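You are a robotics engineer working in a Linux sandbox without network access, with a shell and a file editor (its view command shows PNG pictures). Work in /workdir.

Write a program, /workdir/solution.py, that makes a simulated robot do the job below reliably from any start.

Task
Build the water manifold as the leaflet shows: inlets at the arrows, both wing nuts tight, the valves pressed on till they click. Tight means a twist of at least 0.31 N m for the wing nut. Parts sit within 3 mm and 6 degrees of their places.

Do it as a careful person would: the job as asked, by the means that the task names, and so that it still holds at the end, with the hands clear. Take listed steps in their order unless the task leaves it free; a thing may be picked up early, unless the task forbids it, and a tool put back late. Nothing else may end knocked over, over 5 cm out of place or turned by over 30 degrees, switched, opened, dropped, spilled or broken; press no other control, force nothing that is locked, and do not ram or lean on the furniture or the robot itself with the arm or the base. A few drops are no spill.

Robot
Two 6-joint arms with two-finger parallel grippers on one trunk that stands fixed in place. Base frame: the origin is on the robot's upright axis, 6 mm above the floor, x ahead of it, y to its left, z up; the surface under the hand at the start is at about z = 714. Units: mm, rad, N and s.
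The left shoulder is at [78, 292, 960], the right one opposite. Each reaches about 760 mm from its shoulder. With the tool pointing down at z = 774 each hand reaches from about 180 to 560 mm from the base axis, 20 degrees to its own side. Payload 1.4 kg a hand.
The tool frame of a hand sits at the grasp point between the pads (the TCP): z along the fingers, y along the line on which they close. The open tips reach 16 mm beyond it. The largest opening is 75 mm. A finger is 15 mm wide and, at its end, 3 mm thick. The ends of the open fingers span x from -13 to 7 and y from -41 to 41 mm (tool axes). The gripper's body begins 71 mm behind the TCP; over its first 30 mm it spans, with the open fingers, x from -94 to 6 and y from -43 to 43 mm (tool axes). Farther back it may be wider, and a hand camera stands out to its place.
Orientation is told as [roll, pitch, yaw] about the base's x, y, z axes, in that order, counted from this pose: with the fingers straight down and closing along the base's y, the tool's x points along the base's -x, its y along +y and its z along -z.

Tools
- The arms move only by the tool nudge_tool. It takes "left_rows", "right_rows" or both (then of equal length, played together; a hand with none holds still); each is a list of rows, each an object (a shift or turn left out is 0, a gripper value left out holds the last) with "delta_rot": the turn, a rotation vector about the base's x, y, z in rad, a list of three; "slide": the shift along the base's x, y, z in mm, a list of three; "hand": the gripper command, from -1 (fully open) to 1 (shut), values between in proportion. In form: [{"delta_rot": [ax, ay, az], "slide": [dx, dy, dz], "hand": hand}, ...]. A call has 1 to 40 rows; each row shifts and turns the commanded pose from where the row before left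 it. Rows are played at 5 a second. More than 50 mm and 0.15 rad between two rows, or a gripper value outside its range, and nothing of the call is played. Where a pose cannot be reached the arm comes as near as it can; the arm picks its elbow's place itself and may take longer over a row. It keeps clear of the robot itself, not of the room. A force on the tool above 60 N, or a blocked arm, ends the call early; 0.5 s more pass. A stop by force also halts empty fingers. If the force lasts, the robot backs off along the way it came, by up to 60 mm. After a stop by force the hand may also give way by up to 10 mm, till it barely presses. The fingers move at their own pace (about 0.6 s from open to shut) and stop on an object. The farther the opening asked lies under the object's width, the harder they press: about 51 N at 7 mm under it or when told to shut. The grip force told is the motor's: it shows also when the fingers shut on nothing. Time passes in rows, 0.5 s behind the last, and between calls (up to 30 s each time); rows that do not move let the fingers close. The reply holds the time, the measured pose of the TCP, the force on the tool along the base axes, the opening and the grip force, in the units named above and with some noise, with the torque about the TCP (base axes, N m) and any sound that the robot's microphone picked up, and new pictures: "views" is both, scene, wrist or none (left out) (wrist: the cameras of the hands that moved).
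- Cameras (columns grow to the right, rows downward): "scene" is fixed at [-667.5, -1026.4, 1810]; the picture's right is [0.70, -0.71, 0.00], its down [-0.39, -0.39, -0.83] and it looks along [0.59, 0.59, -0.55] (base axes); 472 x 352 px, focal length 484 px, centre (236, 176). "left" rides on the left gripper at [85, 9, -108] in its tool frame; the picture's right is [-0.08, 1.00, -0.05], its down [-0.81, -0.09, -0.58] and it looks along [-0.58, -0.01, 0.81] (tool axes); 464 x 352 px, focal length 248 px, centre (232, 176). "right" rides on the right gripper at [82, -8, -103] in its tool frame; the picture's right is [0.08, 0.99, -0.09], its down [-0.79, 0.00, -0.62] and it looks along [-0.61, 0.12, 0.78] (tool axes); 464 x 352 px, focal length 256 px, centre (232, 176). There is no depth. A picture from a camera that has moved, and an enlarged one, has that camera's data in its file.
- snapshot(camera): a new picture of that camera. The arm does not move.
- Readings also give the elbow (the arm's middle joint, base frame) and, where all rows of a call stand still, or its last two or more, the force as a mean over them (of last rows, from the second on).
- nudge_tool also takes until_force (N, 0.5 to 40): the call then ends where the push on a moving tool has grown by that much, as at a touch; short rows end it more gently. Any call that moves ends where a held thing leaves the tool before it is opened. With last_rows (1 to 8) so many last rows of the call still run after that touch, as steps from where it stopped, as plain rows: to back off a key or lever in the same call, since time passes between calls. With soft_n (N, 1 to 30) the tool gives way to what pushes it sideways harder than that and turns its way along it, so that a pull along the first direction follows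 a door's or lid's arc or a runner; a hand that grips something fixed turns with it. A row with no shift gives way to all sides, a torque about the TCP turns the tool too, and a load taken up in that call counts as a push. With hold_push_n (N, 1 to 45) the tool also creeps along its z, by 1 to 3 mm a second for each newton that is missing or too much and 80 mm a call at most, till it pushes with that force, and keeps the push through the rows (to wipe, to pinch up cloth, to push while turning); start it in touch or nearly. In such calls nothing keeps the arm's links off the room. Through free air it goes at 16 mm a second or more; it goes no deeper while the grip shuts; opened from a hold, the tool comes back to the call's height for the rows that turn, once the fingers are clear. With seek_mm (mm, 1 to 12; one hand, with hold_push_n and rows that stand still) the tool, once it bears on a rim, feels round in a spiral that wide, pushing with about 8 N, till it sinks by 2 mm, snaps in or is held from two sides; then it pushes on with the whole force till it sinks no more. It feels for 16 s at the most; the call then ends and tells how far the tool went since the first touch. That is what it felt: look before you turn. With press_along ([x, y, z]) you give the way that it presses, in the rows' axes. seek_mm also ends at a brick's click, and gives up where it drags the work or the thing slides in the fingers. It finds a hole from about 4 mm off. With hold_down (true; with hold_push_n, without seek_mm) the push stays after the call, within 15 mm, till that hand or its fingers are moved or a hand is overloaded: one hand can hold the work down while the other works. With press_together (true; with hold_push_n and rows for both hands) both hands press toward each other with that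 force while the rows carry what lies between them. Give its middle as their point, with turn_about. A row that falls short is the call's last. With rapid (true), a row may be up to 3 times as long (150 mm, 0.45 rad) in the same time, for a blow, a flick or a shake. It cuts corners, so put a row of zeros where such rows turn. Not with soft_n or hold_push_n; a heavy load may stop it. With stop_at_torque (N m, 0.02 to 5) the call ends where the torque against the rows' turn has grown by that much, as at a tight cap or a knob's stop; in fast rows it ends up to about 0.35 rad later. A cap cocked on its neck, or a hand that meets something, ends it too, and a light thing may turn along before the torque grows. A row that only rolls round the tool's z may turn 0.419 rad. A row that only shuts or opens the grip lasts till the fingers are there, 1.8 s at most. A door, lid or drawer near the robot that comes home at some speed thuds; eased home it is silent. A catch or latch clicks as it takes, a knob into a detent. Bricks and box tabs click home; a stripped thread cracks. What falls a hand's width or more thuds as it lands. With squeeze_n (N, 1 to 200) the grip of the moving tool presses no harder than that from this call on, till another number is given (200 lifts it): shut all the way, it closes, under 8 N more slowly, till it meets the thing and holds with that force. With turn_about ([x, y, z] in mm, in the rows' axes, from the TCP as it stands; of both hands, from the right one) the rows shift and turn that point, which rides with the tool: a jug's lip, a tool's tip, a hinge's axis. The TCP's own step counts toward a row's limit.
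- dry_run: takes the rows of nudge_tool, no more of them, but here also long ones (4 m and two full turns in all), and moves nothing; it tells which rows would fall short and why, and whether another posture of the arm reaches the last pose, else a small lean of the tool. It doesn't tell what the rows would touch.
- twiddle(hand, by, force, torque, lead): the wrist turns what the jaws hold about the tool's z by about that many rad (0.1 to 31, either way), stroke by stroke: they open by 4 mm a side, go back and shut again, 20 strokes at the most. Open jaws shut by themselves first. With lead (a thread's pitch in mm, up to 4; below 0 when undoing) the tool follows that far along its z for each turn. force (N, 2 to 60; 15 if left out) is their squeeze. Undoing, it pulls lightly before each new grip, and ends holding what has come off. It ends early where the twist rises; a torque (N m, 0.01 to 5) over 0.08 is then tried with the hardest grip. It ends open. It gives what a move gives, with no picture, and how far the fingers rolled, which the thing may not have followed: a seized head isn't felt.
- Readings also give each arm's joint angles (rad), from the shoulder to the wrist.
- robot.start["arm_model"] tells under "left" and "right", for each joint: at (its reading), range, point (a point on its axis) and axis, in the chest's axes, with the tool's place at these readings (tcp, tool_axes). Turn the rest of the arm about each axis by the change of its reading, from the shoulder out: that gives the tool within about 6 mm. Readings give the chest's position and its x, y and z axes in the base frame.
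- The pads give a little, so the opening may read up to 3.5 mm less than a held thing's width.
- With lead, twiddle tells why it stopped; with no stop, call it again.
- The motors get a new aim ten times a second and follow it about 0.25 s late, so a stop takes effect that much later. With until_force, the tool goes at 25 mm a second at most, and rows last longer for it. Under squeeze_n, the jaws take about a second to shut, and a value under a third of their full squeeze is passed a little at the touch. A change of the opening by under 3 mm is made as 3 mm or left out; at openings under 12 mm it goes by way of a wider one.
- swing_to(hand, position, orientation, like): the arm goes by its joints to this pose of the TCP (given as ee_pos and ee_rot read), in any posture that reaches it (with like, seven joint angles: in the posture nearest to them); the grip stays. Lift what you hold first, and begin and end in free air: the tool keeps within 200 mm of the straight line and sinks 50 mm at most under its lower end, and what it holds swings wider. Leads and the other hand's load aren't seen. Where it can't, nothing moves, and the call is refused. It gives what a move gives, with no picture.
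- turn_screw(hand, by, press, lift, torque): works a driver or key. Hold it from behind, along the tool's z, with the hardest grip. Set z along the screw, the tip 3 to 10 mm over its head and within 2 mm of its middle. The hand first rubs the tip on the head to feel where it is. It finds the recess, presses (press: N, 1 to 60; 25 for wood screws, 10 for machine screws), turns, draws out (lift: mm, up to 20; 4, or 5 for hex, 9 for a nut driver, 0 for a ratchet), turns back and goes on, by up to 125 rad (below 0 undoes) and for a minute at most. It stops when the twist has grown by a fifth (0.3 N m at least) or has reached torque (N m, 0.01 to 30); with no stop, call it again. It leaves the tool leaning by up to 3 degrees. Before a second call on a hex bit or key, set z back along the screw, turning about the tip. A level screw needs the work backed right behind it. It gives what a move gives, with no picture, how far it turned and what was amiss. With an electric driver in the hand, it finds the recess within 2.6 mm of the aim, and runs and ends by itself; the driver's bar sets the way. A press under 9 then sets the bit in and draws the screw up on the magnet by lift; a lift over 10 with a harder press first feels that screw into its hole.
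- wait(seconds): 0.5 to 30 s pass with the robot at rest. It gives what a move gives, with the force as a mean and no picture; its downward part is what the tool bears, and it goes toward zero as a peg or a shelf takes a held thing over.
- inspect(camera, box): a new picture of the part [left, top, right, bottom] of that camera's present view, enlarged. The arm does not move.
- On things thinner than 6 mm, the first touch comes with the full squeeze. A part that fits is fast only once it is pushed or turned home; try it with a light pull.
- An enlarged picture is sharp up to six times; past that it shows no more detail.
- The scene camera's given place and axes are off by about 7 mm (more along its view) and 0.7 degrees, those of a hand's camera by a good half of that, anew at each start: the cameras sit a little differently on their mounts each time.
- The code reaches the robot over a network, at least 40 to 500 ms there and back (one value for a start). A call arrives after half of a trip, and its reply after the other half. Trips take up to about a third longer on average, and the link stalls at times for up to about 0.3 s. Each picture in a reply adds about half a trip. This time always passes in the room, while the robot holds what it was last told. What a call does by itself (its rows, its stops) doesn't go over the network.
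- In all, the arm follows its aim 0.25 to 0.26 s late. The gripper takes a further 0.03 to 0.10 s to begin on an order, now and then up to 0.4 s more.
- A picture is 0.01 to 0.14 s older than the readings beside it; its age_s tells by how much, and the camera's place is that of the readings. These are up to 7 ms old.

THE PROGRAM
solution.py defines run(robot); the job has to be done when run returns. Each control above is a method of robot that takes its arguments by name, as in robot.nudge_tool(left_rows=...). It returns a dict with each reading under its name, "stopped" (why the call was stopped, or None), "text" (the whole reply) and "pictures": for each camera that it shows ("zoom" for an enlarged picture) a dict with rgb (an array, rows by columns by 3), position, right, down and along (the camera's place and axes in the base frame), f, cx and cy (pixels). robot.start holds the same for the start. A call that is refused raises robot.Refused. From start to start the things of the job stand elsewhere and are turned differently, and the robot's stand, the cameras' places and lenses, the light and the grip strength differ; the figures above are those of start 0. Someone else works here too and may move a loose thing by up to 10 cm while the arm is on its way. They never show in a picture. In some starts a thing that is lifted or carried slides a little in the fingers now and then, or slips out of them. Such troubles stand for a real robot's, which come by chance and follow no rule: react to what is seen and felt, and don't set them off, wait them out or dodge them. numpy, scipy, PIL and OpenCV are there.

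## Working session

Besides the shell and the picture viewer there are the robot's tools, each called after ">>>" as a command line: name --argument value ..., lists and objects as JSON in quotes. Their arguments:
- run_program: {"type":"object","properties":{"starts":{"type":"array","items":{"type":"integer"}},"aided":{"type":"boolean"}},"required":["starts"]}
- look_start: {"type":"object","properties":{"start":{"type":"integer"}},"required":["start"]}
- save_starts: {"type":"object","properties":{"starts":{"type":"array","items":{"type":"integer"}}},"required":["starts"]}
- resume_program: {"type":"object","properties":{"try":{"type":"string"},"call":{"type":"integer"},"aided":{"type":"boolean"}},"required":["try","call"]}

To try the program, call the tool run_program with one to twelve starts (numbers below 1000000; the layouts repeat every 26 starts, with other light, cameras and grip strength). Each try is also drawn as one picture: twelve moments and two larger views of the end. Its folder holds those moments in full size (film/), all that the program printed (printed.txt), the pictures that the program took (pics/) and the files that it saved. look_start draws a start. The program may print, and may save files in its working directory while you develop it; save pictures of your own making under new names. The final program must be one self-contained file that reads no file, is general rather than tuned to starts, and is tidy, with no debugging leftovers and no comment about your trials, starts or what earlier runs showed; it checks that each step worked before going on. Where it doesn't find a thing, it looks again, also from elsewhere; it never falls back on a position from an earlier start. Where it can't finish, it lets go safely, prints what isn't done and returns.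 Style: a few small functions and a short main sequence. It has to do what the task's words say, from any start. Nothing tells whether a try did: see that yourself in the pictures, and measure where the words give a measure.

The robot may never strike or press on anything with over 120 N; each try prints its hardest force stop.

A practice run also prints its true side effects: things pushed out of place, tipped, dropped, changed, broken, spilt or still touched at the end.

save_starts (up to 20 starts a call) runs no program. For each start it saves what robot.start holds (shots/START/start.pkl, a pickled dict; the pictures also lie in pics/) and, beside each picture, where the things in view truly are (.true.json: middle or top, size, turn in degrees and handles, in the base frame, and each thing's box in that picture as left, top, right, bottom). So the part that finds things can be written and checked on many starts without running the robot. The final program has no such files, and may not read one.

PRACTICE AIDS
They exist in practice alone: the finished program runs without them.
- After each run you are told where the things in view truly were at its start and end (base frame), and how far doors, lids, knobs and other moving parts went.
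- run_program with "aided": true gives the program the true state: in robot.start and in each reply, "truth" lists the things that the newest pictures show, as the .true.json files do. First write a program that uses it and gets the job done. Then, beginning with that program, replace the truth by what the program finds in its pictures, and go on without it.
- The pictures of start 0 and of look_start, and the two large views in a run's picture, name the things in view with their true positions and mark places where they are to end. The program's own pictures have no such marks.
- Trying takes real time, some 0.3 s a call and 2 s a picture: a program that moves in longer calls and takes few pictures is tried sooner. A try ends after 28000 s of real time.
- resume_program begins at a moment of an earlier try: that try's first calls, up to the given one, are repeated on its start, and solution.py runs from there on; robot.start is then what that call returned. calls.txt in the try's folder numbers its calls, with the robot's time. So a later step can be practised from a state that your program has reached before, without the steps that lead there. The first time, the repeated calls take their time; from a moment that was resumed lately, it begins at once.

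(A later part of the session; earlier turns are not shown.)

```bash
cd /workdir; cat > truth.py <<'E'
import json,glob,numpy as np,pickle
def things(s):
    out=[]
    for c in ('scene','left','right'):
        for t in json.load(open(f'shots/{s}/pics/000_{c}.true.json'))['things']:
            if not any(o['name']==t['name'] and o['centre']==t['centre'] for o in out): out.append(t)
    return out
if __name__=='__main__':
  for s in list(range(30))+[52,53]:
    T=things(s)
    d=pickle.load(open(f'shots/{s}/start.pkl','rb'))
    bars=[t for t in T if 'bar' in t['name']]
    bb=[t for t in T if t['name']=='manifold backboard']
    if bb: c=np.array(bb[0]['centre'][:2]); yaw=bb[0]['yaw']+90; z0=bb[0]['foot_top_z'][0]
    else: c=np.mean([b['centre'][:2] for b in bars],0); yaw=(bars[0]['yaw']+90)%180-90; z0=bars[0]['foot_top_z'][0]
    a=np.radians(yaw); R=np.array([[np.cos(a),np.sin(a)],[-np.sin(a),np.cos(a)]])
    print(s,'board',c,yaw,z0,'L',np.round(d['left_ee_pos']),'R',np.round(d['right_ee_pos']))
    o=[]
    for t in sorted(T,key=lambda t:t['name']):
        if 'board' in t['name'] : continue
        p=R@(np.array(t['centre'][:2])-c)
        o.append('%s(%.0f,%.0f,%.0f y%.0f t%.0f)'%(''.join(w[0] for w in t['name'].split()),*p,t['centre'][2]-z0,(t['yaw']-yaw+180)%360-180,t['tilt']))
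    print('    ',' '.join(o))
E
python3 truth.py
```

```text
0 board [409. -32.] 2.0 729.0 L [ 272.  195. 1023.] R [ 375. -443.  950.]
     bmb(-1,-205,23 y-180 t0) bv(52,-308,27 y-82 t0) bv(163,-321,-5 y-18 t88) cs(26,255,13 y87 t0) cs(37,-266,13 y91 t0) rmb(0,205,23 y-180 t0) rv(-56,385,-5 y-91 t88) rv(59,317,10 y142 t88) wn(-111,297,7 y-117 t90) wn(-101,-286,7 y-39 t90) wl(-275,-671,153 y-44 t90)
1 board [500.5 -81.5] 3.0 727.0 L [289. 560. 948.] R [ 286. -433. 1001.]
     bmb(1,-205,23 y-180 t0) bv(36,-305,27 y-73 t0) bv(94,-304,27 y-102 t0) cs(44,275,13 y78 t0) cs(46,-262,13 y-98 t0) rmb(-1,205,23 y-180 t0) rv(22,358,9 y54 t87) rv(81,384,-2 y121 t88) wn(-57,405,-8 y90 t90) wn(-122,-275,7 y-33 t90) wl(-270,-672,154 y-44 t90)
2 board [ 402. -134.] -5.0 732.0 L [258. 469. 985.] R [ 266. -454.  995.]
     bmb(-0,-205,23 y-180 t0) bv(27,-338,27 y-93 t0) bv(84,-326,27 y-77 t0) cs(65,250,13 y-90 t0) cs(49,-267,10 y-68 t4) rmb(1,206,23 y-180 t0) rv(-15,406,-5 y98 t88) rv(63,379,2 y111 t108) wn(-83,378,-8 y-106 t90) wn(-87,-282,7 y12 t90)
3 board [533.  60.] 6.0 736.0 L [225. 604. 956.] R [ 307. -378.  954.]
     bmb(1,-205,24 y-180 t0) bv(39,-296,27 y-86 t0) bv(178,-346,-5 y154 t88) cs(25,261,13 y92 t0) cs(41,-259,13 y84 t0) rmb(-1,205,24 y-180 t0) rv(45,379,-5 y-91 t88) rv(94,383,2 y104 t106) wn(-84,324,7 y146 t90) wn(-36,-306,7 y-149 t90) wl(-271,-672,154 y-44 t90)
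4 board [429. -75.] 4.0 737.0 L [338. 209. 985.] R [318. -86. 958.]
     bmb(-0,-205,24 y-180 t0) bv(20,-334,27 y-103 t0) bv(94,-371,7 y-91 t66) cs(42,277,13 y88 t0) cs(50,-260,13 y-96 t0) ml(266,-103,118 y-87 t0) rmb(1,204,24 y-180 t0) rv(18,351,10 y-10 t86) rv(68,384,-5 y112 t88) wn(-55,377,-7 y-127 t90) wn(-88,-248,8 y-29 t90)
5 board [515.5 -98. ] -1.0 742.0 L [ 247.  481. 1022.] R [ 275. -444.  960.]
     bmb(-1,-205,23 y-180 t0) bv(39,-299,27 y-76 t0) bv(164,-305,-5 y-19 t88) cs(47,254,13 y82 t0) cs(44,-262,13 y-76 t0) rmb(1,205,23 y-180 t0) rv(-27,397,-5 y176 t88) rv(63,325,10 y179 t88) wn(-67,310,7 y9 t90) wn(-86,-259,7 y128 t90) wl(-275,-671,153 y-44 t90)
6 board [427.  18.] 5.0 729.0 L [ 314.  322. 1015.] R [ 305. -385.  947.]
     bmb(-1,-205,23 y-180 t0) bv(46,-305,27 y-68 t0) bv(76,-415,-5 y69 t88) cs(41,255,13 y-81 t0) cs(51,-250,13 y91 t0) rmb(1,205,23 y-180 t0) rv(11,307,10 y32 t88) rv(107,377,-5 y-83 t88) wn(-113,316,7 y-108 t90) wn(-56,-266,7 y138 t90) wl(-276,-669,154 y-44 t90)
7 board [546. -64.] 5.0 732.0 L [350. 184. 953.] R [ 284. -430.  950.]
     bmb(0,-206,24 y-180 t0) bv(9,-340,27 y-75 t0) bv(105,-383,-5 y-86 t88) cs(44,281,13 y124 t0) cs(50,-252,13 y91 t0) rmb(-0,205,24 y-180 t0) rv(-35,401,-5 y163 t88) rv(35,416,-5 y-74 t88) wn(-92,334,8 y-116 t90) wn(-85,-261,8 y-176 t90) wl(-273,-672,154 y-44 t90)
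8 board [445. -24.] -1.0 730.0 L [298. 555. 951.] R [ 258.  -75. 1014.]
     bmb(-2,205,24 y-180 t0) bv(29,-338,27 y-95 t0) bv(191,-315,-5 y161 t88) cs(23,268,13 y102 t0) cs(17,-265,12 y98 t5) rmb(1,-204,24 y-180 t0) rv(38,396,-5 y-34 t88) rv(143,392,-5 y26 t88) wn(-75,330,8 y-26 t90) wn(-83,-295,8 y15 t90)
9 board [519.  -12.5] 2.0 726.0 L [239. 490. 981.] R [ 284. -435.  993.]
     bmb(0,205,24 y-180 t0) bv(30,-322,27 y-90 t0) bv(138,-321,7 y34 t115) cs(23,267,13 y100 t0) cs(45,-262,13 y-90 t0) rmb(-0,-205,24 y-180 t0) rv(30,399,-5 y-52 t88) rv(90,381,-5 y-119 t88) wn(-83,348,8 y-93 t90) wn(-35,-337,10 y-149 t0) wl(-274,-671,154 y-44 t90)
10 board [505.5 -85.5] -3.0 730.0 L [306. 541. 951.] R [ 272. -444.  981.]
     bmb(0,-205,23 y-180 t0) bv(27,-338,27 y-101 t0) bv(99,-306,27 y-80 t0) cs(42,252,13 y98 t0) cs(24,-261,13 y92 t0) rmb(-0,205,23 y-180 t0) rv(32,302,11 y58 t89) rv(73,393,-5 y154 t88) wn(-63,341,7 y104 t90) wn(-75,-248,7 y167 t90) wl(-272,-672,154 y-44 t90)
11 board [410.  52.] 1.0 741.0 L [314. 415. 961.] R [268. -14. 962.]
     bmb(-1,-205,23 y-180 t0) bv(-22,-308,10 y-170 t88) bv(120,-337,9 y79 t90) cs(24,254,13 y85 t0) cs(44,-262,13 y89 t0) rmb(2,205,23 y-180 t0) rv(6,309,10 y-46 t88) rv(123,379,-2 y114 t88) wn(-37,373,-8 y-152 t90) wn(-91,-279,7 y-166 t90)
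12 board [426.  -1.] 3.0 740.0 L [310. 246. 987.] R [ 298. -398.  952.]
     bmb(-1,-205,23 y-180 t0) bv(18,-342,27 y-109 t0) bv(141,-312,7 y6 t67) cs(46,262,13 y90 t0) cs(47,-278,10 y103 t4) rmb(1,205,23 y-180 t0) rv(29,360,9 y62 t87) rv(149,305,-5 y4 t88) wn(-47,296,7 y93 t90) wn(-110,-287,7 y19 t90) wl(-275,-671,153 y-44 t90)
13 board [404.   8.] 3.0 732.0 L [331. 378. 952.] R [ 309. -372.  948.]
     bmb(1,-205,23 y-180 t0) bv(38,-307,27 y-84 t0) bv(141,-316,6 y35 t112) cs(35,273,13 y92 t0) cs(24,-260,11 y107 t5) rmb(-1,204,23 y-180 t0) rv(56,410,-5 y177 t88) rv(137,364,-1 y43 t89) wn(-69,383,-8 y152 t90) wn(-103,-264,7 y-153 t90) wl(-270,-674,153 y-44 t90)
14 board [413. -36.] -4.0 727.0 L [350. 183. 946.] R [325. -78. 946.]
     bmb(-1,205,23 y-180 t0) bv(23,-344,27 y-84 t0) bv(104,-304,12 y66 t89) cs(48,275,13 y92 t0) cs(41,-284,9 y99 t4) ml(265,-51,117 y-89 t0) rmb(0,-205,23 y-180 t0) rv(6,375,-1 y72 t89) rv(119,348,11 y-35 t89) wn(-92,375,-8 y-160 t90) wn(-87,-270,7 y47 t90)
15 board [490.5 -31. ] 2.0 734.0 L [262. 581. 955.] R [ 294. -406.  951.]
     bmb(0,-205,24 y-180 t0) bv(31,-322,27 y-90 t0) bv(109,-348,13 y-147 t88) cs(44,287,10 y83 t4) cs(49,-275,13 y87 t0) rmb(-0,205,24 y-180 t0) rv(60,385,-4 y-136 t89) rv(148,380,-5 y-103 t88) wn(-3,375,-7 y-9 t90) wn(-87,-297,8 y-163 t90) wl(-271,-672,154 y-44 t90)
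16 board [439.  28.] -5.0 731.0 L [362. 337. 950.] R [ 303. -385.  947.]
     bmb(-1,-205,23 y-180 t0) bv(-3,-303,10 y37 t88) bv(76,-313,27 y-100 t0) cs(53,252,13 y98 t0) cs(44,-262,13 y90 t0) rmb(1,205,23 y-180 t0) rv(10,342,10 y121 t88) rv(86,334,11 y-36 t89) wn(-115,293,7 y146 t90) wn(-103,-291,7 y58 t90) wl(-277,-670,153 y-44 t90)
17 board [535.  -53.5] -5.0 738.0 L [259. 471. 956.] R [ 270. -458. 1000.]
     bmb(-8,205,23 y178 t0) bv(9,-328,27 y-106 t0) bv(108,-322,27 y-90 t0) cs(49,257,13 y85 t0) cs(55,-254,13 y-93 t0) rmb(8,-205,23 y-180 t0) rv(-24,314,12 y-145 t89) rv(93,300,10 y15 t88) wn(-43,-275,7 y-75 t90) wl(-268,-669,153 y-44 t90)
18 board [456. -29.] 0.0 736.0 L [246. 485. 992.] R [ 306. -127.  956.]
     bmb(-1,205,24 y-180 t0) bv(7,-333,27 y-74 t0) bv(119,-366,7 y-60 t119) cs(43,262,13 y-90 t0) cs(43,-283,10 y-73 t4) rmb(1,-205,24 y-180 t0) rv(25,385,1 y15 t72) rv(102,390,-5 y75 t88) wn(-82,368,-4 y-43 t67) wn(-59,-275,8 y-46 t90)
19 board [460.5  71.5] 2.0 745.0 L [168. 533. 997.] R [ 314. -359.  989.]
     bmb(-1,-205,23 y-180 t0) bv(0,-317,27 y-99 t0) bv(115,-377,3 y-51 t111) cs(49,276,13 y98 t0) cs(44,-262,13 y-90 t0) rmb(1,205,23 y-180 t0) rv(-48,302,10 y-137 t88) rv(21,423,-5 y27 t88) wn(-65,392,-8 y-121 t90) wn(-110,-267,7 y143 t90) wl(-275,-670,153 y-44 t90)
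20 board [ 395. -108.] -3.0 731.0 L [307. 126. 996.] R [ 304. -131.  952.]
     bmb(2,-205,24 y-180 t0) bv(12,-340,27 y-87 t0) bv(167,-336,-5 y-27 t88) cs(46,252,13 y-83 t0) cs(45,-286,10 y-77 t4) ml(258,3,118 y-88 t0) rmb(-1,204,24 y-180 t0) rv(22,344,10 y-88 t88) rv(84,336,11 y6 t88) wn(-108,317,7 y-29 t90) wn(-105,-243,7 y-179 t90)
21 board [ 464. -115.] 1.0 733.0 L [270. 449. 983.] R [ 310. -119.  998.]
     bmb(-0,205,23 y0 t0) bv(27,-293,27 y-101 t0) bv(117,-364,8 y-63 t123) cs(49,254,13 y-98 t0) cs(46,-262,13 y-90 t0) rmb(1,-205,23 y0 t0) rv(30,390,-5 y87 t88) rv(104,384,-3 y117 t89) wn(-74,392,-8 y179 t90) wn(-71,-295,7 y-152 t90)
22 board [401.   9.] 4.0 742.0 L [331. 267. 962.] R [ 285. -420.  959.]
     bmb(0,205,24 y-180 t0) bv(29,-322,27 y-90 t0) bv(109,-374,-1 y-80 t89) cs(23,256,11 y86 t5) cs(21,-276,11 y81 t5) ml(252,-1,118 y-90 t0) rmb(-1,-204,24 y0 t0) rv(72,356,10 y29 t86) rv(118,414,-5 y114 t88) wn(-98,314,7 y80 t90) wn(-93,-264,7 y44 t90) wl(-276,-670,154 y-44 t90)
23 board [ 446. -106.] -1.0 745.0 L [248. 481. 962.] R [ 311. -112.  985.]
     bmb(-0,-205,23 y-180 t0) bv(32,-305,27 y-73 t0) bv(99,-323,27 y-77 t0) cs(46,262,13 y-90 t0) cs(39,-253,13 y88 t0) ml(277,-8,118 y-89 t0) rmb(-33,205,23 y178 t0) rv(29,347,27 y-86 t0) rv(60,396,-5 y-4 t88) wn(-19,382,-8 y-60 t90) wn(-63,-260,7 y78 t90)
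24 board [445.  55.] -1.0 734.0 L [280. 279. 953.] R [ 310. -369.  951.]
     bmb(-0,-205,24 y-180 t0) bv(49,-306,10 y-171 t88) bv(96,-342,12 y96 t89) cs(45,262,13 y-90 t0) cs(45,-262,13 y101 t0) rmb(0,205,24 y-180 t0) rv(13,373,-1 y89 t88) rv(127,406,-5 y167 t88) wn(-85,329,8 y-121 t90) wn(-53,-296,8 y22 t90) wl(-275,-671,154 y-44 t90)
25 board [460.  37.] 2.0 744.0 L [341. 371. 963.] R [ 308. -376.  961.]
     bmb(1,-204,23 y-180 t0) bv(19,-311,27 y-81 t0) bv(78,-315,27 y-109 t0) cs(41,276,10 y-111 t4) cs(45,-256,13 y82 t0) rmb(-2,205,23 y-180 t0) rv(-20,395,-5 y-169 t88) rv(60,384,-5 y105 t88) wn(-76,276,7 y-177 t90) wn(-95,-285,7 y-36 t90) wl(-271,-672,154 y-44 t90) wlb(-364,-775,300 y-44 t90)
26 board [409. -32.] 2.0 729.0 L [304. 254. 981.] R [ 376. -444.  951.]
     bmb(-1,-205,23 y-180 t0) bv(52,-308,27 y-82 t0) bv(220,-329,-5 y4 t88) cs(26,255,13 y87 t0) cs(37,-266,13 y91 t0) rmb(0,205,23 y-180 t0) rv(-63,388,-5 y-94 t88) rv(59,317,10 y141 t88) wn(-111,297,7 y-117 t90) wn(-101,-286,7 y-39 t90) wl(-275,-671,153 y-44 t90)
27 board [500.5 -81.5] 3.0 727.0 L [ 320.  233. 1014.] R [ 282. -430.  997.]
     bmb(1,-205,23 y-180 t0) bv(36,-305,27 y-73 t0) bv(94,-304,27 y-102 t0) cs(44,275,13 y78 t0) cs(46,-262,13 y-98 t0) rmb(-1,205,23 y-180 t0) rv(22,358,9 y54 t87) rv(80,384,-2 y122 t88) wn(-57,405,-8 y90 t90) wn(-122,-275,7 y-33 t90) wl(-270,-672,154 y-44 t90)
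28 board [ 402. -134.] -5.0 732.0 L [353. 174. 952.] R [ 306. -129.  972.]
     bmb(-0,-205,23 y-180 t0) bv(27,-338,27 y-93 t0) bv(84,-326,27 y-77 t0) cs(65,250,13 y-90 t0) cs(49,-266,10 y-68 t4) ml(260,21,117 y-90 t0) rmb(1,206,23 y-180 t0) rv(-19,407,-5 y102 t88) rv(65,379,2 y109 t108) wn(-83,378,-8 y-106 t90) wn(-87,-282,7 y12 t90)
29 board [533.  60.] 6.0 736.0 L [282. 320. 999.] R [ 307. -376.  975.]
     bmb(1,-205,24 y-180 t0) bv(39,-296,27 y-86 t0) bv(176,-340,-5 y157 t88) cs(25,261,13 y92 t0) cs(41,-259,13 y84 t0) rmb(-1,205,24 y-180 t0) rv(45,379,-5 y-91 t88) rv(92,381,3 y92 t108) wn(-84,324,7 y146 t90) wn(-36,-306,7 y-149 t90) wl(-271,-672,154 y-44 t90)
52 board [409. -32.] 2.0 729.0 L [325. 223. 948.] R [267. -39. 949.]
     bmb(-1,-205,23 y-180 t0) bv(52,-308,27 y-82 t0) bv(218,-329,-5 y6 t88) cs(26,255,13 y87 t0) cs(37,-266,13 y91 t0) ml(264,-31,117 y-91 t0) rmb(0,205,23 y-180 t0) rv(-62,386,-5 y-90 t88) rv(59,317,10 y141 t88) wn(-111,297,7 y-117 t90) wn(-101,-286,7 y-39 t90)
53 board [500.5 -81.5] 3.0 727.0 L [238. 491. 995.] R [ 355. -484.  950.]
     bmb(1,-205,23 y-180 t0) bv(36,-305,27 y-73 t0) bv(94,-304,27 y-102 t0) cs(44,275,13 y78 t0) cs(46,-262,13 y-98 t0) rmb(-1,205,23 y-180 t0) rv(21,358,9 y53 t87) rv(71,392,1 y127 t89) wn(-57,405,-8 y90 t90) wn(-122,-275,7 y-33 t90) wl(-270,-672,154 y-44 t90)
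```

```bash
cd /workdir; cat > solution.py <<'E'
import numpy as np, os, sys
def run(robot):
    print(os.getcwd(), os.listdir('.'), sys.path, os.path.exists('/workdir/truth.py'))
    for b in ([250,40,340,110],[325,70,435,160],[250,100,340,180],[310,130,410,240],[250,40,440,240],[180,160,320,290],[130,110,250,200],[260,230,420,340]):
        r=robot.inspect(camera='scene',box=b)
        print(r['text'], r['pictures']['zoom']['rgb'].shape, {k:v for k,v in r['pictures']['zoom'].items() if k!='rgb'})
    print(robot.start.keys())
    print(robot.start.get('truth'))
E
```

```text
(no output)
```

>>> run_program --starts '[3]' --aided true

```text
start 3: the program ran to its end; ended at 2 s after 8 calls; force stops 0; side effects: none; picture: runs/004_start3/film.png
truly, at the start (base frame, mm): red manifold bar middle [511.0, 264.0, 760.0], turned -174.0 degrees; blue manifold bar middle [555.0, -144.0, 760.0], turned -174.0 degrees; clamp strap middle [531.0, 322.0, 749.0], turned 98.0 degrees; clamp strap middle [601.0, -193.0, 749.0], turned 90.0 degrees; wing nut middle [416.0, 373.0, 743.0], turned 152.0 degrees; wing nut middle [529.0, -248.0, 743.0], turned -143.0 degrees; red valve middle [538.0, 442.0, 731.0], turned -85.0 degrees; red valve middle [586.0, 451.0, 738.0], turned 110.0 degrees; blue valve middle [603.0, -230.0, 763.0], turned -80.0 degrees; blue valve middle [746.0, -266.0, 731.0], turned 160.0 degrees; work light middle [334.0, -637.0, 890.0], turned -38.0 degrees
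truly, at the end (base frame, mm): red manifold bar middle [511.0, 264.0, 760.0], turned -174.0 degrees; blue manifold bar middle [555.0, -144.0, 760.0], turned -174.0 degrees; clamp strap middle [531.0, 322.0, 749.0], turned 98.0 degrees; clamp strap middle [601.0, -193.0, 749.0], turned 90.0 degrees; wing nut middle [416.0, 373.0, 743.0], turned 152.0 degrees; wing nut middle [529.0, -248.0, 743.0], turned -143.0 degrees; red valve middle [538.0, 442.0, 731.0], turned -85.0 degrees; red valve middle [586.0, 451.0, 738.0], turned 110.0 degrees; blue valve middle [603.0, -230.0, 763.0], turned -80.0 degrees; blue valve middle [746.0, -266.0, 731.0], turned 160.0 degrees; work light middle [334.0, -637.0, 890.0], turned -38.0 degrees
1674. ]), 'right': array([ 0.8371, -0.547 ,  0.    ]), 'down': array([-0.426 , -0.6519, -0.6274]), 'along': array([ 0.3432,  0.5252, -0.7787]), 'f': 1703.4, 'cx': 415.9, 'cy': 258.1, 'age_s': 0.089}
2.95 times; it has an f, cx and cy of its own (352, 472, 3) {'position': array([ 153.5, -441.6, 1674. ]), 'right': array([ 0.8371, -0.547 ,  0.    ]), 'down': array([-0.426 , -0.6519, -0.6274]), 'along': array([ 0.3432,  0.5252, -0.7787]), 'f': 1284.8, 'cx': -70.8, 'cy': -145.6, 'age_s': 0.084}
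dict_keys(['stopped', 'text', 't', 'left_ee_pos', 'left_ee_rot', 'left_contact_force', 'left_ft_torque', 'left_opening', 'left_gripper_force', 'left_joint angles', 'left_elbow', 'right_ee_pos', 'right_ee_rot', 'right_contact_force', 'right_ft_torque', 'right_opening', 'right_gripper_force', 'right_joint angles', 'right_elbow', 'chest position', 'chest axes', 'truth', 'pictures', 'arm_model'])
[{'name': 'red manifold bar', 'centre': [511.0, 264.0, 760.0], 'size': [254.0, 30.0, 47.0], 'yaw': -174.0, 'tilt': 0, 'foot_top_z': [736.0, 783.0]}, {'name': 'blue manifold bar', 'centre': [555.0, -144.0, 760.0], 'size': [254.0, 30.0, 47.0], 'yaw': -174.0, 'tilt': 0, 'foot_top_z': [736.0, 783.0]}, {'name': 'clamp strap', 'centre': [531.0, 322.0, 749.0], 'size': [16.0, 136.0, 10.0], 'yaw': 98.0, 'tilt': 0, 'foot_top_z': [744.0, 754.0]}, {'name': 'clamp strap', 'centre': [601.0, -193.0, 749.0], 'size': [16.0, 136.0, 10.0], 'yaw': 90.0, 'tilt': 0, 'foot_top_z': [744.0, 754.0]}, {'name': 'wing nut', 'centre': [416.0, 373.0, 743.0], 'size': [36.0, 15.0, 19.0], 'yaw': 152.0, 'tilt': 90, 'foot_top_z': [731.0, 756.0]}, {'name': 'wing nut', 'centre': [529.0, -248.0, 743.0], 'size': [36.0, 15.0, 19.0], 'yaw': -143.0, 'tilt': 90, 'foot_top_z': [731.0, 756.0]}, {'name': 'red valve', 'centre': [538.0, 442.0, 731.0], 'size': [24.0, 34.0, 54.0], 'yaw': -85.0, 'tilt': 88, 'foot_top_z': [714.0, 749.0]}, {'name': 'red valve', 'centre': [586.0, 451.0, 738.0], 'size': [24.0, 34.0, 54.0], 'yaw': 110.0, 'tilt': 106, 'foot_top_z': [714.0, 763.0]}, {'name': 'blue valve', 'centre': [603.0, -230.0, 763.0], 'size': [24.0, 34.0, 54.0], 'yaw': -80.0, 'tilt': 0, 'foot_top_z': [736.0, 790.0]}, {'name': 'blue valve', 'centre': [746.0, -266.0, 731.0], 'size': [24.0, 34.0, 54.0], 'yaw': 160.0, 'tilt': 88, 'foot_top_z':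 [714.0, 749.0]}, {'name': 'work light', 'centre': [334.0, -637.0, 890.0], 'size': [504.0, 1783.0, 441.0], 'yaw': -38.0, 'tilt': 90, 'foot_top_z': [-1.0, 1781.0], 'handles': [[292.0, -690.0, 801.0]]}]
```

```bash
cd /workdir; ls -R runs/004_start3; head -c 1500 runs/004_start3/printed.txt; cat runs/004_start3/calls.txt
cat > mont.py <<'E'
import sys,numpy as np
from PIL import Image,ImageDraw
def mont(files,out,cols=3,scale=1):
    ims=[Image.open(f).convert('RGB') for f in files]
    w=int(max(i.width for i in ims)*scale);h=int(max(i.height for i in ims)*scale)
    rows=(len(ims)+cols-1)//cols
    M=Image.new('RGB',(w*cols,h*rows))
    for k,(i,f) in enumerate(zip(ims,files)):
        i=i.resize((int(i.width*scale),int(i.height*scale)),Image.LANCZOS)
        ImageDraw.Draw(i).text((2,2),f.split('/')[-1][:-4],fill=(0,255,0))
        M.paste(i,((k%cols)*w,(k//cols)*h))
    M.save(out)
if __name__=='__main__':
    mont(sys.argv[4:],sys.argv[1],int(sys.argv[2]),float(sys.argv[3]))
E
python3 mont.py pics/m.png 3 1.3 runs/004_start3/pics/*zoom*.png
```

```text
runs/004_start3:
calls.txt
film
film.png
pics
printed.txt
solution.py

runs/004_start3/film:
00_0s.png
01_0s.png
02_0s.png
03_0s.png
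04_0s.png
05_0s.png
06_2s.png
07_2s.png
08_2s.png
09_2s.png
10_2s.png
11_2s.png

runs/004_start3/pics:
000_left.json
000_left.png
000_right.json
000_right.png
000_scene.json
000_scene.png
001_zoom.json
001_zoom.png
002_zoom.json
002_zoom.png
003_zoom.json
003_zoom.png
004_zoom.json
004_zoom.png
005_zoom.json
005_zoom.png
006_zoom.json
006_zoom.png
007_zoom.json
007_zoom.png
008_zoom.json
008_zoom.png
5.03 times; it has an f, cx and cy of its own (352, 472, 3) {'position': array([ 153.5, -441.6, 1674. ]), 'right': array([ 0.8371, -0.547 ,  0.    ]), 'down': array([-0.426 , -0.6519, -0.6274]), 'along': array([ 0.3432,  0.5252, -0.7787]), 'f': 2190.1, 'cx': -60.7, 'cy': 683.9, 'age_s': 0.106}
3.91 times; it has an f, cx and cy of its own (352, 472, 3) {'position': array([ 153.5, -441.6, 1674. ]), 'right': array([ 0.8371, -0.547 ,  0.    ]), 'down': array([-0.426 , -0.6519, -0.6274]), 'along': array([ 0.3432,  0.5252, -0.7787]), 'f': 1703.4, 'cx': -327.2, 'cy': 414.6, 'age_s': 0.064}
4.40 times; it has an f, cx and cy of its own (352, 472, 3) {'position': array([ 153.5, -441.6, 1674. ]), 'right': array([ 0.8371, -0.547 ,  0.    ]), 'down': array([-0.426 , -0.6519, -0.6274]), 'along': array([ 0.3432,  0.5252, -0.7787]), 'f': 1916.4, 'cx': -23.6, 'cy': 334.4, 'age_s': 0.109}
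3.20 times; it has an f, cx and cy of its own (352, 472, 3) {'position': array([ 153.5, -441.6, 1674. ]), 'right': array([ 0.8371, -0.547 ,  0.   1 0.1 s inspect
2 0.4 s inspect
3 0.7 s inspect
4 1.0 s inspect
5 1.3 s inspect
6 1.6 s inspect
7 1.8 s inspect
8 2.1 s inspect
```

View /workdir/pics/m.png

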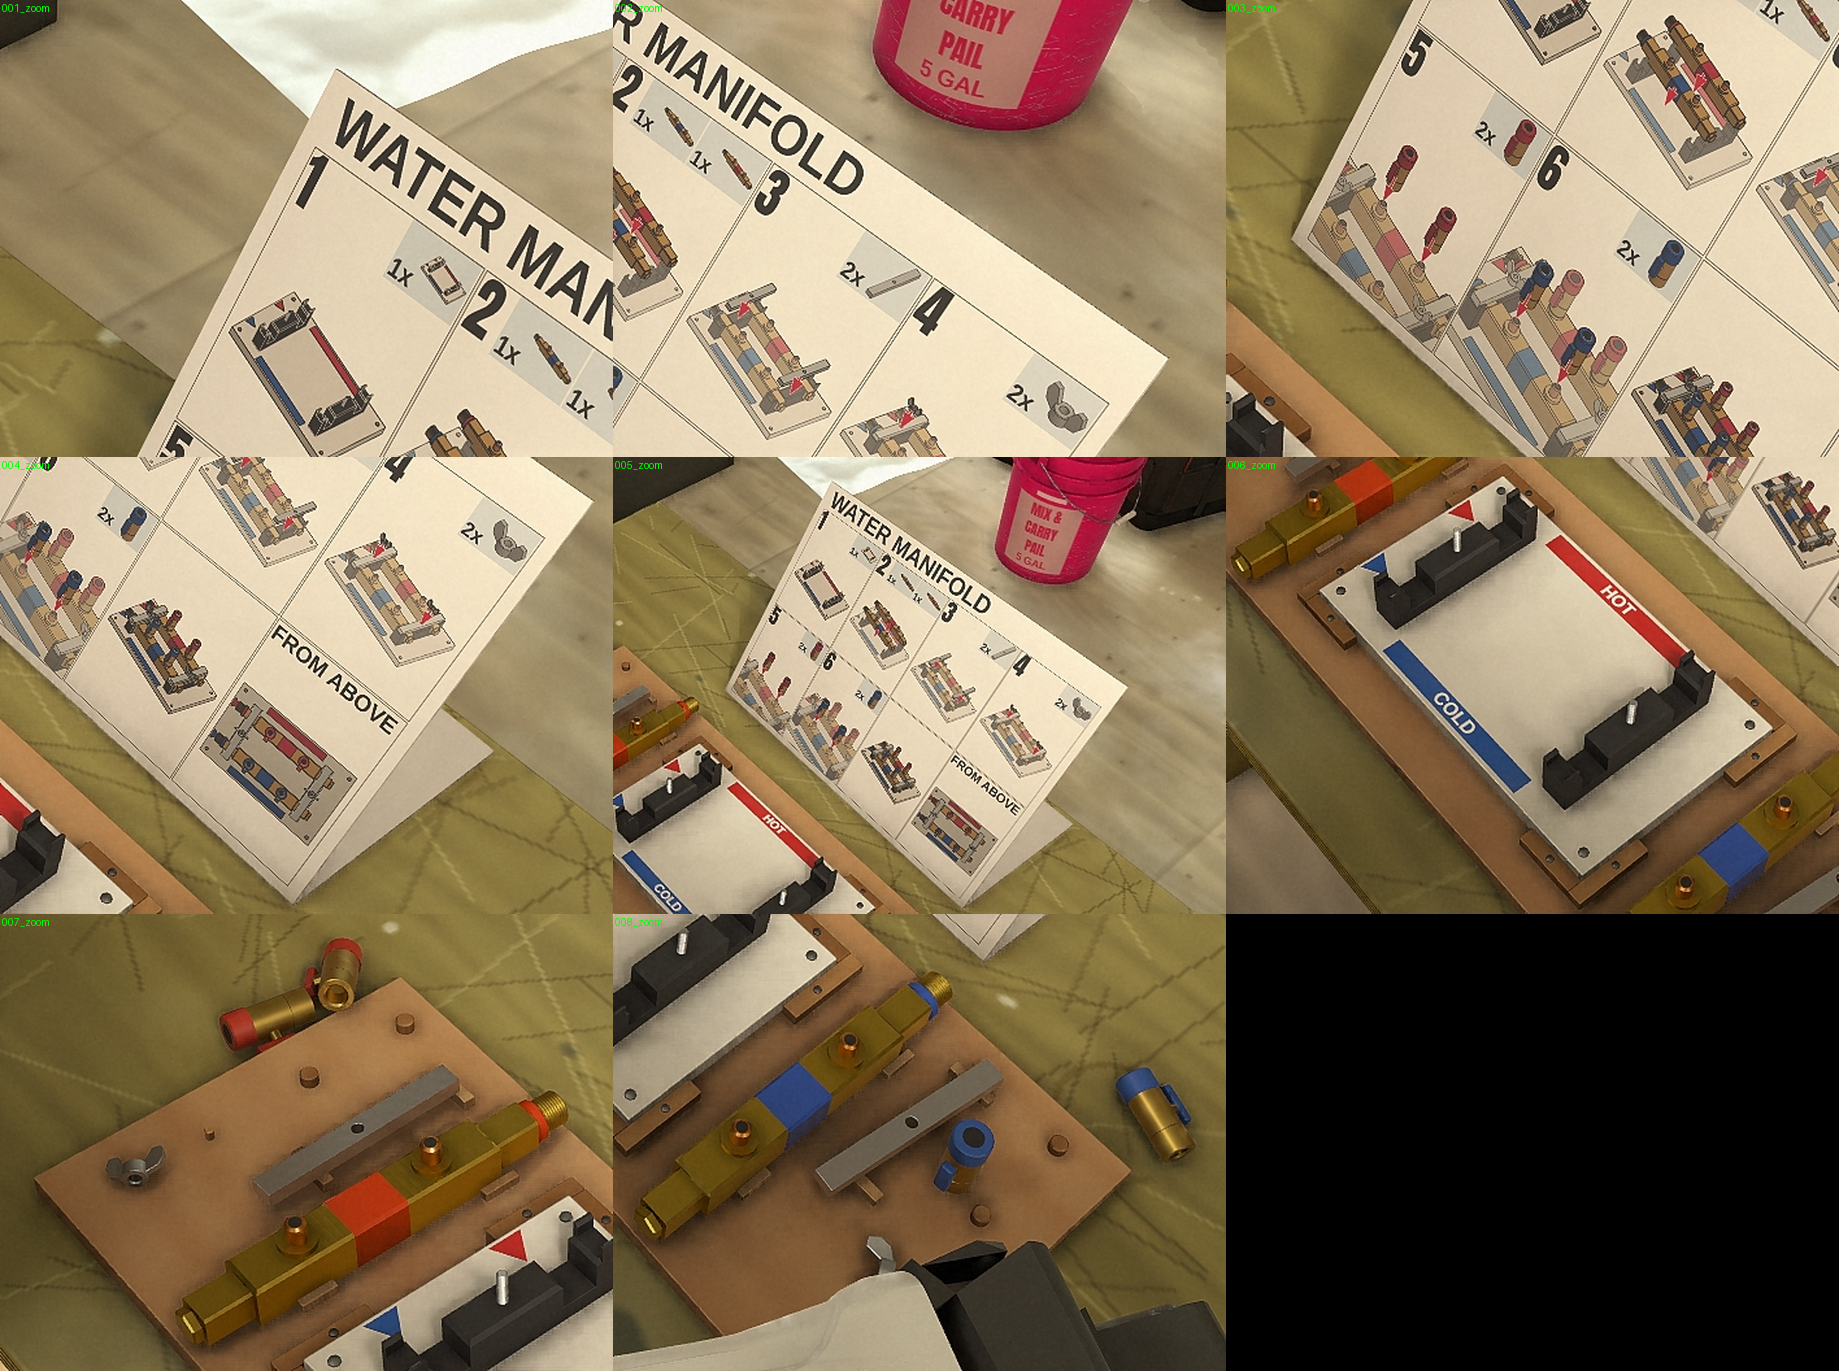

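```bash
mkdir -p /workdir/dev; cd /workdir; cat > dev/base.py <<'E'
import numpy as np, pickle, os
from scipy.spatial.transform import Rotation as Rot
np.set_printoptions(precision=2,suppress=True,linewidth=160)
R0=np.diag([-1.,1,-1])
def Rof(rpy): return Rot.from_euler('xyz',rpy).as_matrix()@R0
def rpyof(R): return Rot.from_matrix(R@R0).as_euler('xyz')
def rv(v): return Rot.from_rotvec(v).as_matrix()
def logR(R): return Rot.from_matrix(R).as_rotvec()
class Log:
    def __init__(s,robot):
        s.r=robot; s.start=robot.start; s.Refused=robot.Refused; s.n=0; s.last=robot.start
        os.makedirs('log',exist_ok=True); s.save('start',{},robot.start)
    def save(s,name,kw,out):
        pickle.dump((name,kw,out),open('log/%04d.pkl'%s.n,'wb')); s.n+=1
    def __getattr__(s,name):
        def f(**kw):
            out=getattr(s.r,name)(**kw); s.save(name,kw,out)
            if 'left_ee_pos' in out: s.last=out
            return out
        return f
class Arm:
    def __init__(s,rb,side):
        s.rb=rb;s.side=side; s.p,s.R=s.pose()
    def pose(s):
        r=s.rb.last; return np.array(r[s.side+'_ee_pos']),Rof(r[s.side+'_ee_rot'])
    def go(s,p,R=None,step=35,ang=0.13,hand=None,**kw):
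        R=s.R if R is None else R
        d=np.array(p)-s.p; w=logR(R@s.R.T)
        n=int(max(1,np.ceil(np.linalg.norm(d)/step),np.ceil(np.linalg.norm(w)/ang)))
        row=dict(slide=list(map(float,d/n)),delta_rot=list(map(float,w/n)))
        if hand is not None: row['hand']=hand
        r=s.rb.nudge_tool(**{s.side+'_rows':[row]*n},**kw)
        s.p=np.array(p,float);s.R=R
        q,Q=s.pose()
        print(s.side,'go',s.p,'err',q-s.p,np.degrees(logR(Q@R.T)),'F',r[s.side+'_contact_force'],r['stopped'])
        return r
E
cat > solution.py <<'E'
import sys; sys.path.insert(0,'/workdir/dev')
from base import *
def run(robot):
    rb=Log(robot); L=Arm(rb,'left'); R=Arm(rb,'right')
    r=L.go([380,100,950],Rof([0,0,0]),views='wrist'); print(r['text'])
    for i in range(3):
        r=L.go(L.p)
    for i in range(5):
        r=L.go(L.p+[2,0,0])
    for i in range(5):
        r=L.go(L.p+[0,2,0])
    for i in range(5):
        r=L.go(L.p+[0,0,2])
    for i in range(5):
        r=L.go(L.p+[0,0,-2])
    r=L.go([480,0,930],Rof([0,-0.3,0]),views='wrist')
    r=L.go([450,-30,880],Rof([0,0,0]),views='wrist')
    r=L.go([400,-30,880],Rof([0,0.4,0]),views='wrist')
    r=L.go([500,-30,900],Rof([0,-0.6,0]),views='wrist')
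    r=L.go([380,280,850],Rof([0,0,0]),views='wrist')
    r=R.go([430,-300,850],Rof([0,0,0]),views='wrist')
    r=rb.dry_run(right_rows=[dict(slide=[50,0,0])]*6); print(r)
    r=R.go([650,-300,850],Rof([0,0,0]),views='wrist'); print(r['text'])
    r=R.go([430,-300,850],Rof([0,0,0]),views='wrist'); print(r['text'])
E
```

```text
(no output)
```

>>> run_program --starts '[0]' --aided true

```text
start 0: the program ran to its end; ended at 33 s after 33 calls; force stops 0; side effects: none; picture: runs/005_start0/film.png
truly, at the start (base frame, mm): red manifold bar middle [402.0, 173.0, 752.0], turned -178.0 degrees; blue manifold bar middle [415.0, -237.0, 752.0], turned -178.0 degrees; clamp strap middle [426.0, 224.0, 742.0], turned 89.0 degrees; clamp strap middle [455.0, -297.0, 742.0], turned 93.0 degrees; wing nut middle [288.0, 261.0, 736.0], turned -115.0 degrees; wing nut middle [318.0, -321.0, 736.0], turned -37.0 degrees; red valve middle [340.0, 351.0, 724.0], turned -89.0 degrees; red valve middle [457.0, 287.0, 739.0], turned 144.0 degrees; blue valve middle [472.0, -338.0, 756.0], turned -80.0 degrees; blue valve middle [583.0, -347.0, 724.0], turned -16.0 degrees; manifold backboard middle [409.0, -32.0, 763.0], turned -88.0 degrees; manifold job board middle [409.0, -32.0, 726.0], turned -88.0 degrees; work light middle [158.0, -712.0, 882.0], turned -42.0 degrees
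truly, at the end (base frame, mm): red manifold bar middle [402.0, 173.0, 752.0], turned -178.0 degrees; blue manifold bar middle [415.0, -237.0, 752.0], turned -178.0 degrees; clamp strap middle [426.0, 224.0, 742.0], turned 89.0 degrees; clamp strap middle [455.0, -297.0, 742.0], turned 93.0 degrees; wing nut middle [318.0, -321.0, 736.0], turned -37.0 degrees; red valve middle [340.0, 351.0, 724.0], turned -89.0 degrees; red valve middle [457.0, 287.0, 739.0], turned 144.0 degrees; blue valve middle [472.0, -338.0, 756.0], turned -80.0 degrees; blue valve middle [583.0, -347.0, 724.0], turned -16.0 degrees; manifold backboard middle [409.0, -32.0, 763.0], turned -88.0 degrees; manifold job board middle [409.0, -32.0, 726.0], turned -88.0 degrees; manifold leaflet middle [674.0, -54.0, 846.0], turned -89.0 degrees
z': [729.0, 783.0]}, {'name': 'blue valve', 'centre': [583.0, -347.0, 724.0], 'size': [24.0, 34.0, 54.0], 'yaw': -16.0, 'tilt': 88, 'foot_top_z': [706.0, 741.0]}, {'name': 'manifold backboard', 'centre': [409.0, -32.0, 763.0], 'size': [300.0, 180.0, 70.0], 'yaw': -88.0, 'tilt': 0, 'foot_top_z': [729.0, 798.0]}, {'name': 'manifold job board', 'centre': [409.0, -32.0, 726.0], 'size': [720.0, 260.0, 25.0], 'yaw': -88.0, 'tilt': 0, 'foot_top_z': [714.0, 739.0]}, {'name': 'manifold leaflet', 'centre': [674.0, -54.0, 846.0], 'size': [420.0, 193.0, 265.0], 'yaw': -89.0, 'tilt': 0, 'foot_top_z': [714.0, 979.0]}], 'pictures': {}}
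right go [ 650. -300.  850.] err [-101.9   -4.2   10.3] [-0.26 -3.78  0.68] F [-2.0, 0.1, 1.3] None
t: 31.1
left_ee_pos: [451.9, 312.4, 890.1]
left_ee_rot: [-0.004, -0.646, 0.012]
left_contact_force: [3.7, 0.4, -0.1]
left_ft_torque: [0.01, -0.04, 0.1]
left_opening: 74.9
left_gripper_force: 0.1
left_joint angles: [-0.037, 0.141, 0.0, 2.135, 0.22, 1.553, -0.019]
left_elbow: [117.1, 301.9, 1220.9]
right_ee_pos: [548.1, -304.2, 860.3]
right_ee_rot: [-0.005, -0.066, 0.012]
right_contact_force: [-2.0, 0.1, 1.3]
right_ft_torque: [0.01, -0.08, 0.06]
right_opening: 74.9
right_gripper_force: 0.0
right_joint angles: [-0.005, 1.255, 0.0, 0.312, 1.508, 1.574, -0.017]
right_elbow: [330.9, -302.0, 1042.1]
right hand out of reach, approached as far as the arm can: row 4 (row 4: joint 4 at its end (1 is at the shoulder); short by 20.0 mm and 0.0 rad)
right joints allow a turn about the tool's z of: [2.094, -2.094]
chest position: [0.0, 0.0, 959.9]
chest axes: [[1.0, 0.0, 0.0], [0.0, 1.0, 0.0], [0.0, 0.0, 1.0]]
right go [ 430. -300.  850.] err [-119.8   -1.7    0.9] [-0.18  2.12  0.58] F [2.4, -1.0, 0.5] None
t: 33.1
left_ee_pos: [451.8, 312.4, 890.1]
left_ee_rot: [-0.004, -0.646, 0.012]
left_contact_force: [2.7, -0.6, -0.5]
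left_ft_torque: [-0.03, -0.05, 0.05]
left_opening: 74.9
left_gripper_force: 0.0
left_joint angles: [-0.037, 0.141, 0.0, 2.135, 0.222, 1.553, -0.019]
left_elbow: [117.1, 301.9, 1220.9]
right_ee_pos: [310.2, -301.7, 850.9]
right_ee_rot: [-0.003, 0.037, 0.01]
right_contact_force: [2.4, -1.0, 0.5]
right_ft_torque: [0.0, 0.0, 0.06]
right_opening: 74.9
right_gripper_force: 0.0
right_joint angles: [-0.002, 0.248, 0.0, 2.087, 0.843, 1.574, -0.014]
right_elbow: [145.0, -300.1, 1216.0]
right joints allow a turn about the tool's z of: [2.094, -2.094]
chest position: [0.0, 0.0, 959.9]
chest axes: [[1.0, 0.0, 0.0], [0.0, 1.0, 0.0], [0.0, 0.0, 1.0]]
```

```bash
cd /workdir; cut -c1-260 runs/005_start0/printed.txt | head -60; python3 mont.py pics/m.png 3 1.3 runs/005_start0/pics/0[0-9][1-9]*.png runs/005_start0/pics/0[1-9]0*.png
```

```text
left go [380. 100. 950.] err [-3.9  6.2  1.1] [ 0.17  0.51 -0.52] F [-3.8, 2.4, -3.0] None
t: 1.6
left_ee_pos: [376.1, 106.2, 951.1]
left_ee_rot: [0.003, 0.009, -0.009]
left_contact_force: [-3.8, 2.4, -3.0]
left_ft_torque: [0.03, 0.07, -0.04]
left_opening: 74.9
left_gripper_force: 0.1
left_joint angles: [0.494, 0.555, 0.0, 1.229, 1.367, 1.569, 0.485]
left_elbow: [199.9, 224.1, 1184.1]
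right_ee_pos: [374.6, -443.1, 950.5]
right_ee_rot: [-0.014, -0.008, -0.018]
right_contact_force: [-0.2, -0.7, -1.2]
right_ft_torque: [-0.01, -0.03, -0.02]
right_opening: 74.9
right_gripper_force: 0.0
right_joint angles: [-0.377, 0.435, 0.0, 1.41, 1.285, 1.58, -0.361]
right_elbow: [181.8, -348.0, 1199.8]
left joints allow a turn about the tool's z of: [2.618, -1.571]
chest position: [0.0, 0.0, 959.9]
chest axes: [[1.0, 0.0, 0.0], [0.0, 1.0, 0.0], [0.0, 0.0, 1.0]]
left go [380. 100. 950.] err [-2.9  5.2  2.1] [ 0.12  0.29 -0.29] F [-4.7, 2.4, -1.5] None
left go [380. 100. 950.] err [-2.9  5.2  2.1] [ 0.12  0.29 -0.29] F [-3.4, 3.3, -2.3] None
left go [380. 100. 950.] err [-2.9  5.2  2.1] [ 0.12  0.29 -0.29] F [-4.9, 3.3, -1.5] None
left go [382. 100. 950.] err [-0.8  3.2  4.4] [-0.29 -0.52 -0.17] F [-4.4, 2.9, -2.5] None
left go [384. 100. 950.] err [-1.   2.2  4.6] [-0.4  -0.51 -0.23] F [-4.5, 3.0, -1.8] None
left go [386. 100. 950.] err [-1.6  1.9  4.1] [-0.29 -0.52 -0.23] F [-4.8, 2.9, -1.9] None
left go [388. 100. 950.] err [-2.3  1.2  4.3] [-0.4  -0.52 -0.17] F [-5.8, 3.3, -1.9] None
left go [390. 100. 950.] err [-2.1  0.6  4.1] [-0.4  -0.52 -0.17] F [-6.2, 3.6, -2.2] None
left go [390. 102. 950.] err [-1.1 -1.2  4.6] [-0.4  -0.57 -0.12] F [-3.0, 2.1, -1.1] None
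left go [390. 104. 950.] err [-0.5 -2.5  4.6] [-0.4  -0.57 -0.  ] F [-0.6, 0.1, 0.0] None
left go [390. 106. 950.] err [-0.4 -4.3  4.7] [-0.4  -0.57 -0.  ] F [-0.2, -1.1, 0.8] None
left go [390. 108. 950.] err [ 0.  -5.4  4.6] [-0.4  -0.57  0.11] F [2.0, -1.8, 1.6] None
left go [390. 110. 950.] err [ 0.2 -5.3  3.7] [-0.29 -0.4   0.4 ] F [1.9, -1.3, 1.4] None
left go [390. 110. 952.] err [ 0.1 -4.9  1.8] [-0.17 -0.29  0.4 ] F [0.9, -0.7, 0.6] None
left go [390. 110. 954.] err [ 0.  -4.8 -0.2] [-0.17 -0.29  0.4 ] F [0.5, -0.7, 0.4] None
left go [390. 110. 956.] err [-1.7 -3.8 -2.1] [0.  0.  0.4] F [-3.3, 2.3, -1.5] None
left go [390. 110. 958.] err [-2.4 -3.4 -2.9] [-0.    0.17  0.29] F [-4.3, 1.6, -1.1] None
left go [390. 110. 960.] err [-2.7 -3.5 -3. ] [-0.    0.17  0.29] F [-4.0, 1.7, -2.1] None
left go [390. 110. 958.] err [-2.5 -3.6 -1. ] [-0.    0.17  0.29] F [-1.4, -0.2, -0.1] None
left go [390. 110. 956.] err [-1.8 -3.5  0.7] [-0.    0.11  0.23] F [0.5, -1.3, 0.0] None
left go [390. 110. 954.] err [-1.3 -3.2  2.8] [-0.11 -0.    0.23] F [0.5, -1.6, 0.9] None
left go [390. 110. 952.] err [-0.7 -3.5  4.5] [-0.17 -0.11  0.23] F [1.9, -1.5, 0.8] None
left go [390. 110. 950.] err [ 0.6 -4.   6.1] [-0.29 -0.4   0.23] F [0.8, -1.2, 1.7] None
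left go [480.   0. 930.] err [-2.8  0.7  5.9] [-1.64  0.29 -1.02] F [-3.1, 2.5, -0.5] None
left go [450. -30. 880.] err [28.5 30.6 56.4] [ -1.63 -17.3   -0.47] F [-1.2, 1.1, -0.3] None
left go [400. -30. 880.] err [80.9 28.4 53.2] [ -2.05 -40.39   0.1 ] F [0.7, 0.1, 0.1] None
left go [500. -30. 900.] err [69.4 35.6 33.3] [ -0.66 -34.84  -0.04] F [3.9, -2.5, 0.2] None
left go [380. 280. 850.] err [73.1 33.5 41.1] [  0.43 -37.41   1.27] F [4.4, -0.8, 0.0] None
right go [ 430. -300.  850.] err [-6.9 -4.2  7. ] [-0.24  0.68  1.32] F [-1.8, 0.4, -0.2] None
{'stopped': None, 'text': 'right hand would fall short: row 3, 4, 5, 6 (row 3: joint 4 at its end (1 is at the shoulder); short by 44.0 mm and 0.0 rad; no clear posture reaches the last pose from here)', 'right hand would fall short': 'row 3, 4, 5, 6 (row 3: j
right go [ 650. -300.  850.] err [-101.9   -4.2   10.3] [-0.26 -3.78  0.68] F [-2.0, 0.1, 1.3] None
t: 31.1
left_ee_pos: [451.9, 312.4, 890.1]
left_ee_rot: [-0.004, -0.646, 0.012]
left_contact_force: [3.7, 0.4, -0.1]
left_ft_torque: [0.01, -0.04, 0.1]
left_opening: 74.9
left_gripper_force: 0.1
left_joint angles: [-0.037, 0.141, 0.0, 2.135, 0.22, 1.553, -0.019]
Traceback (most recent call last):
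  File "/workdir/mont.py", line 14, in <module>
    mont(sys.argv[4:],sys.argv[1],int(sys.argv[2]),float(sys.argv[3]))
    ~~~~^^^^^^^^^^^^^^^^^^^^^^^^^^^^^^^^^^^^^^^^^^^^^^^^^^^^^^^^^^^^^^
  File "/workdir/mont.py", line 4, in mont
    ims=[Image.open(f).convert('RGB') for f in files]
         ~~~~~~~~~~^^^
    fp = builtins.open(filename, "rb")
FileNotFoundError: [Errno 2] No such file or directory: 'runs/005_start0/pics/0[1-9]0*.png'
```

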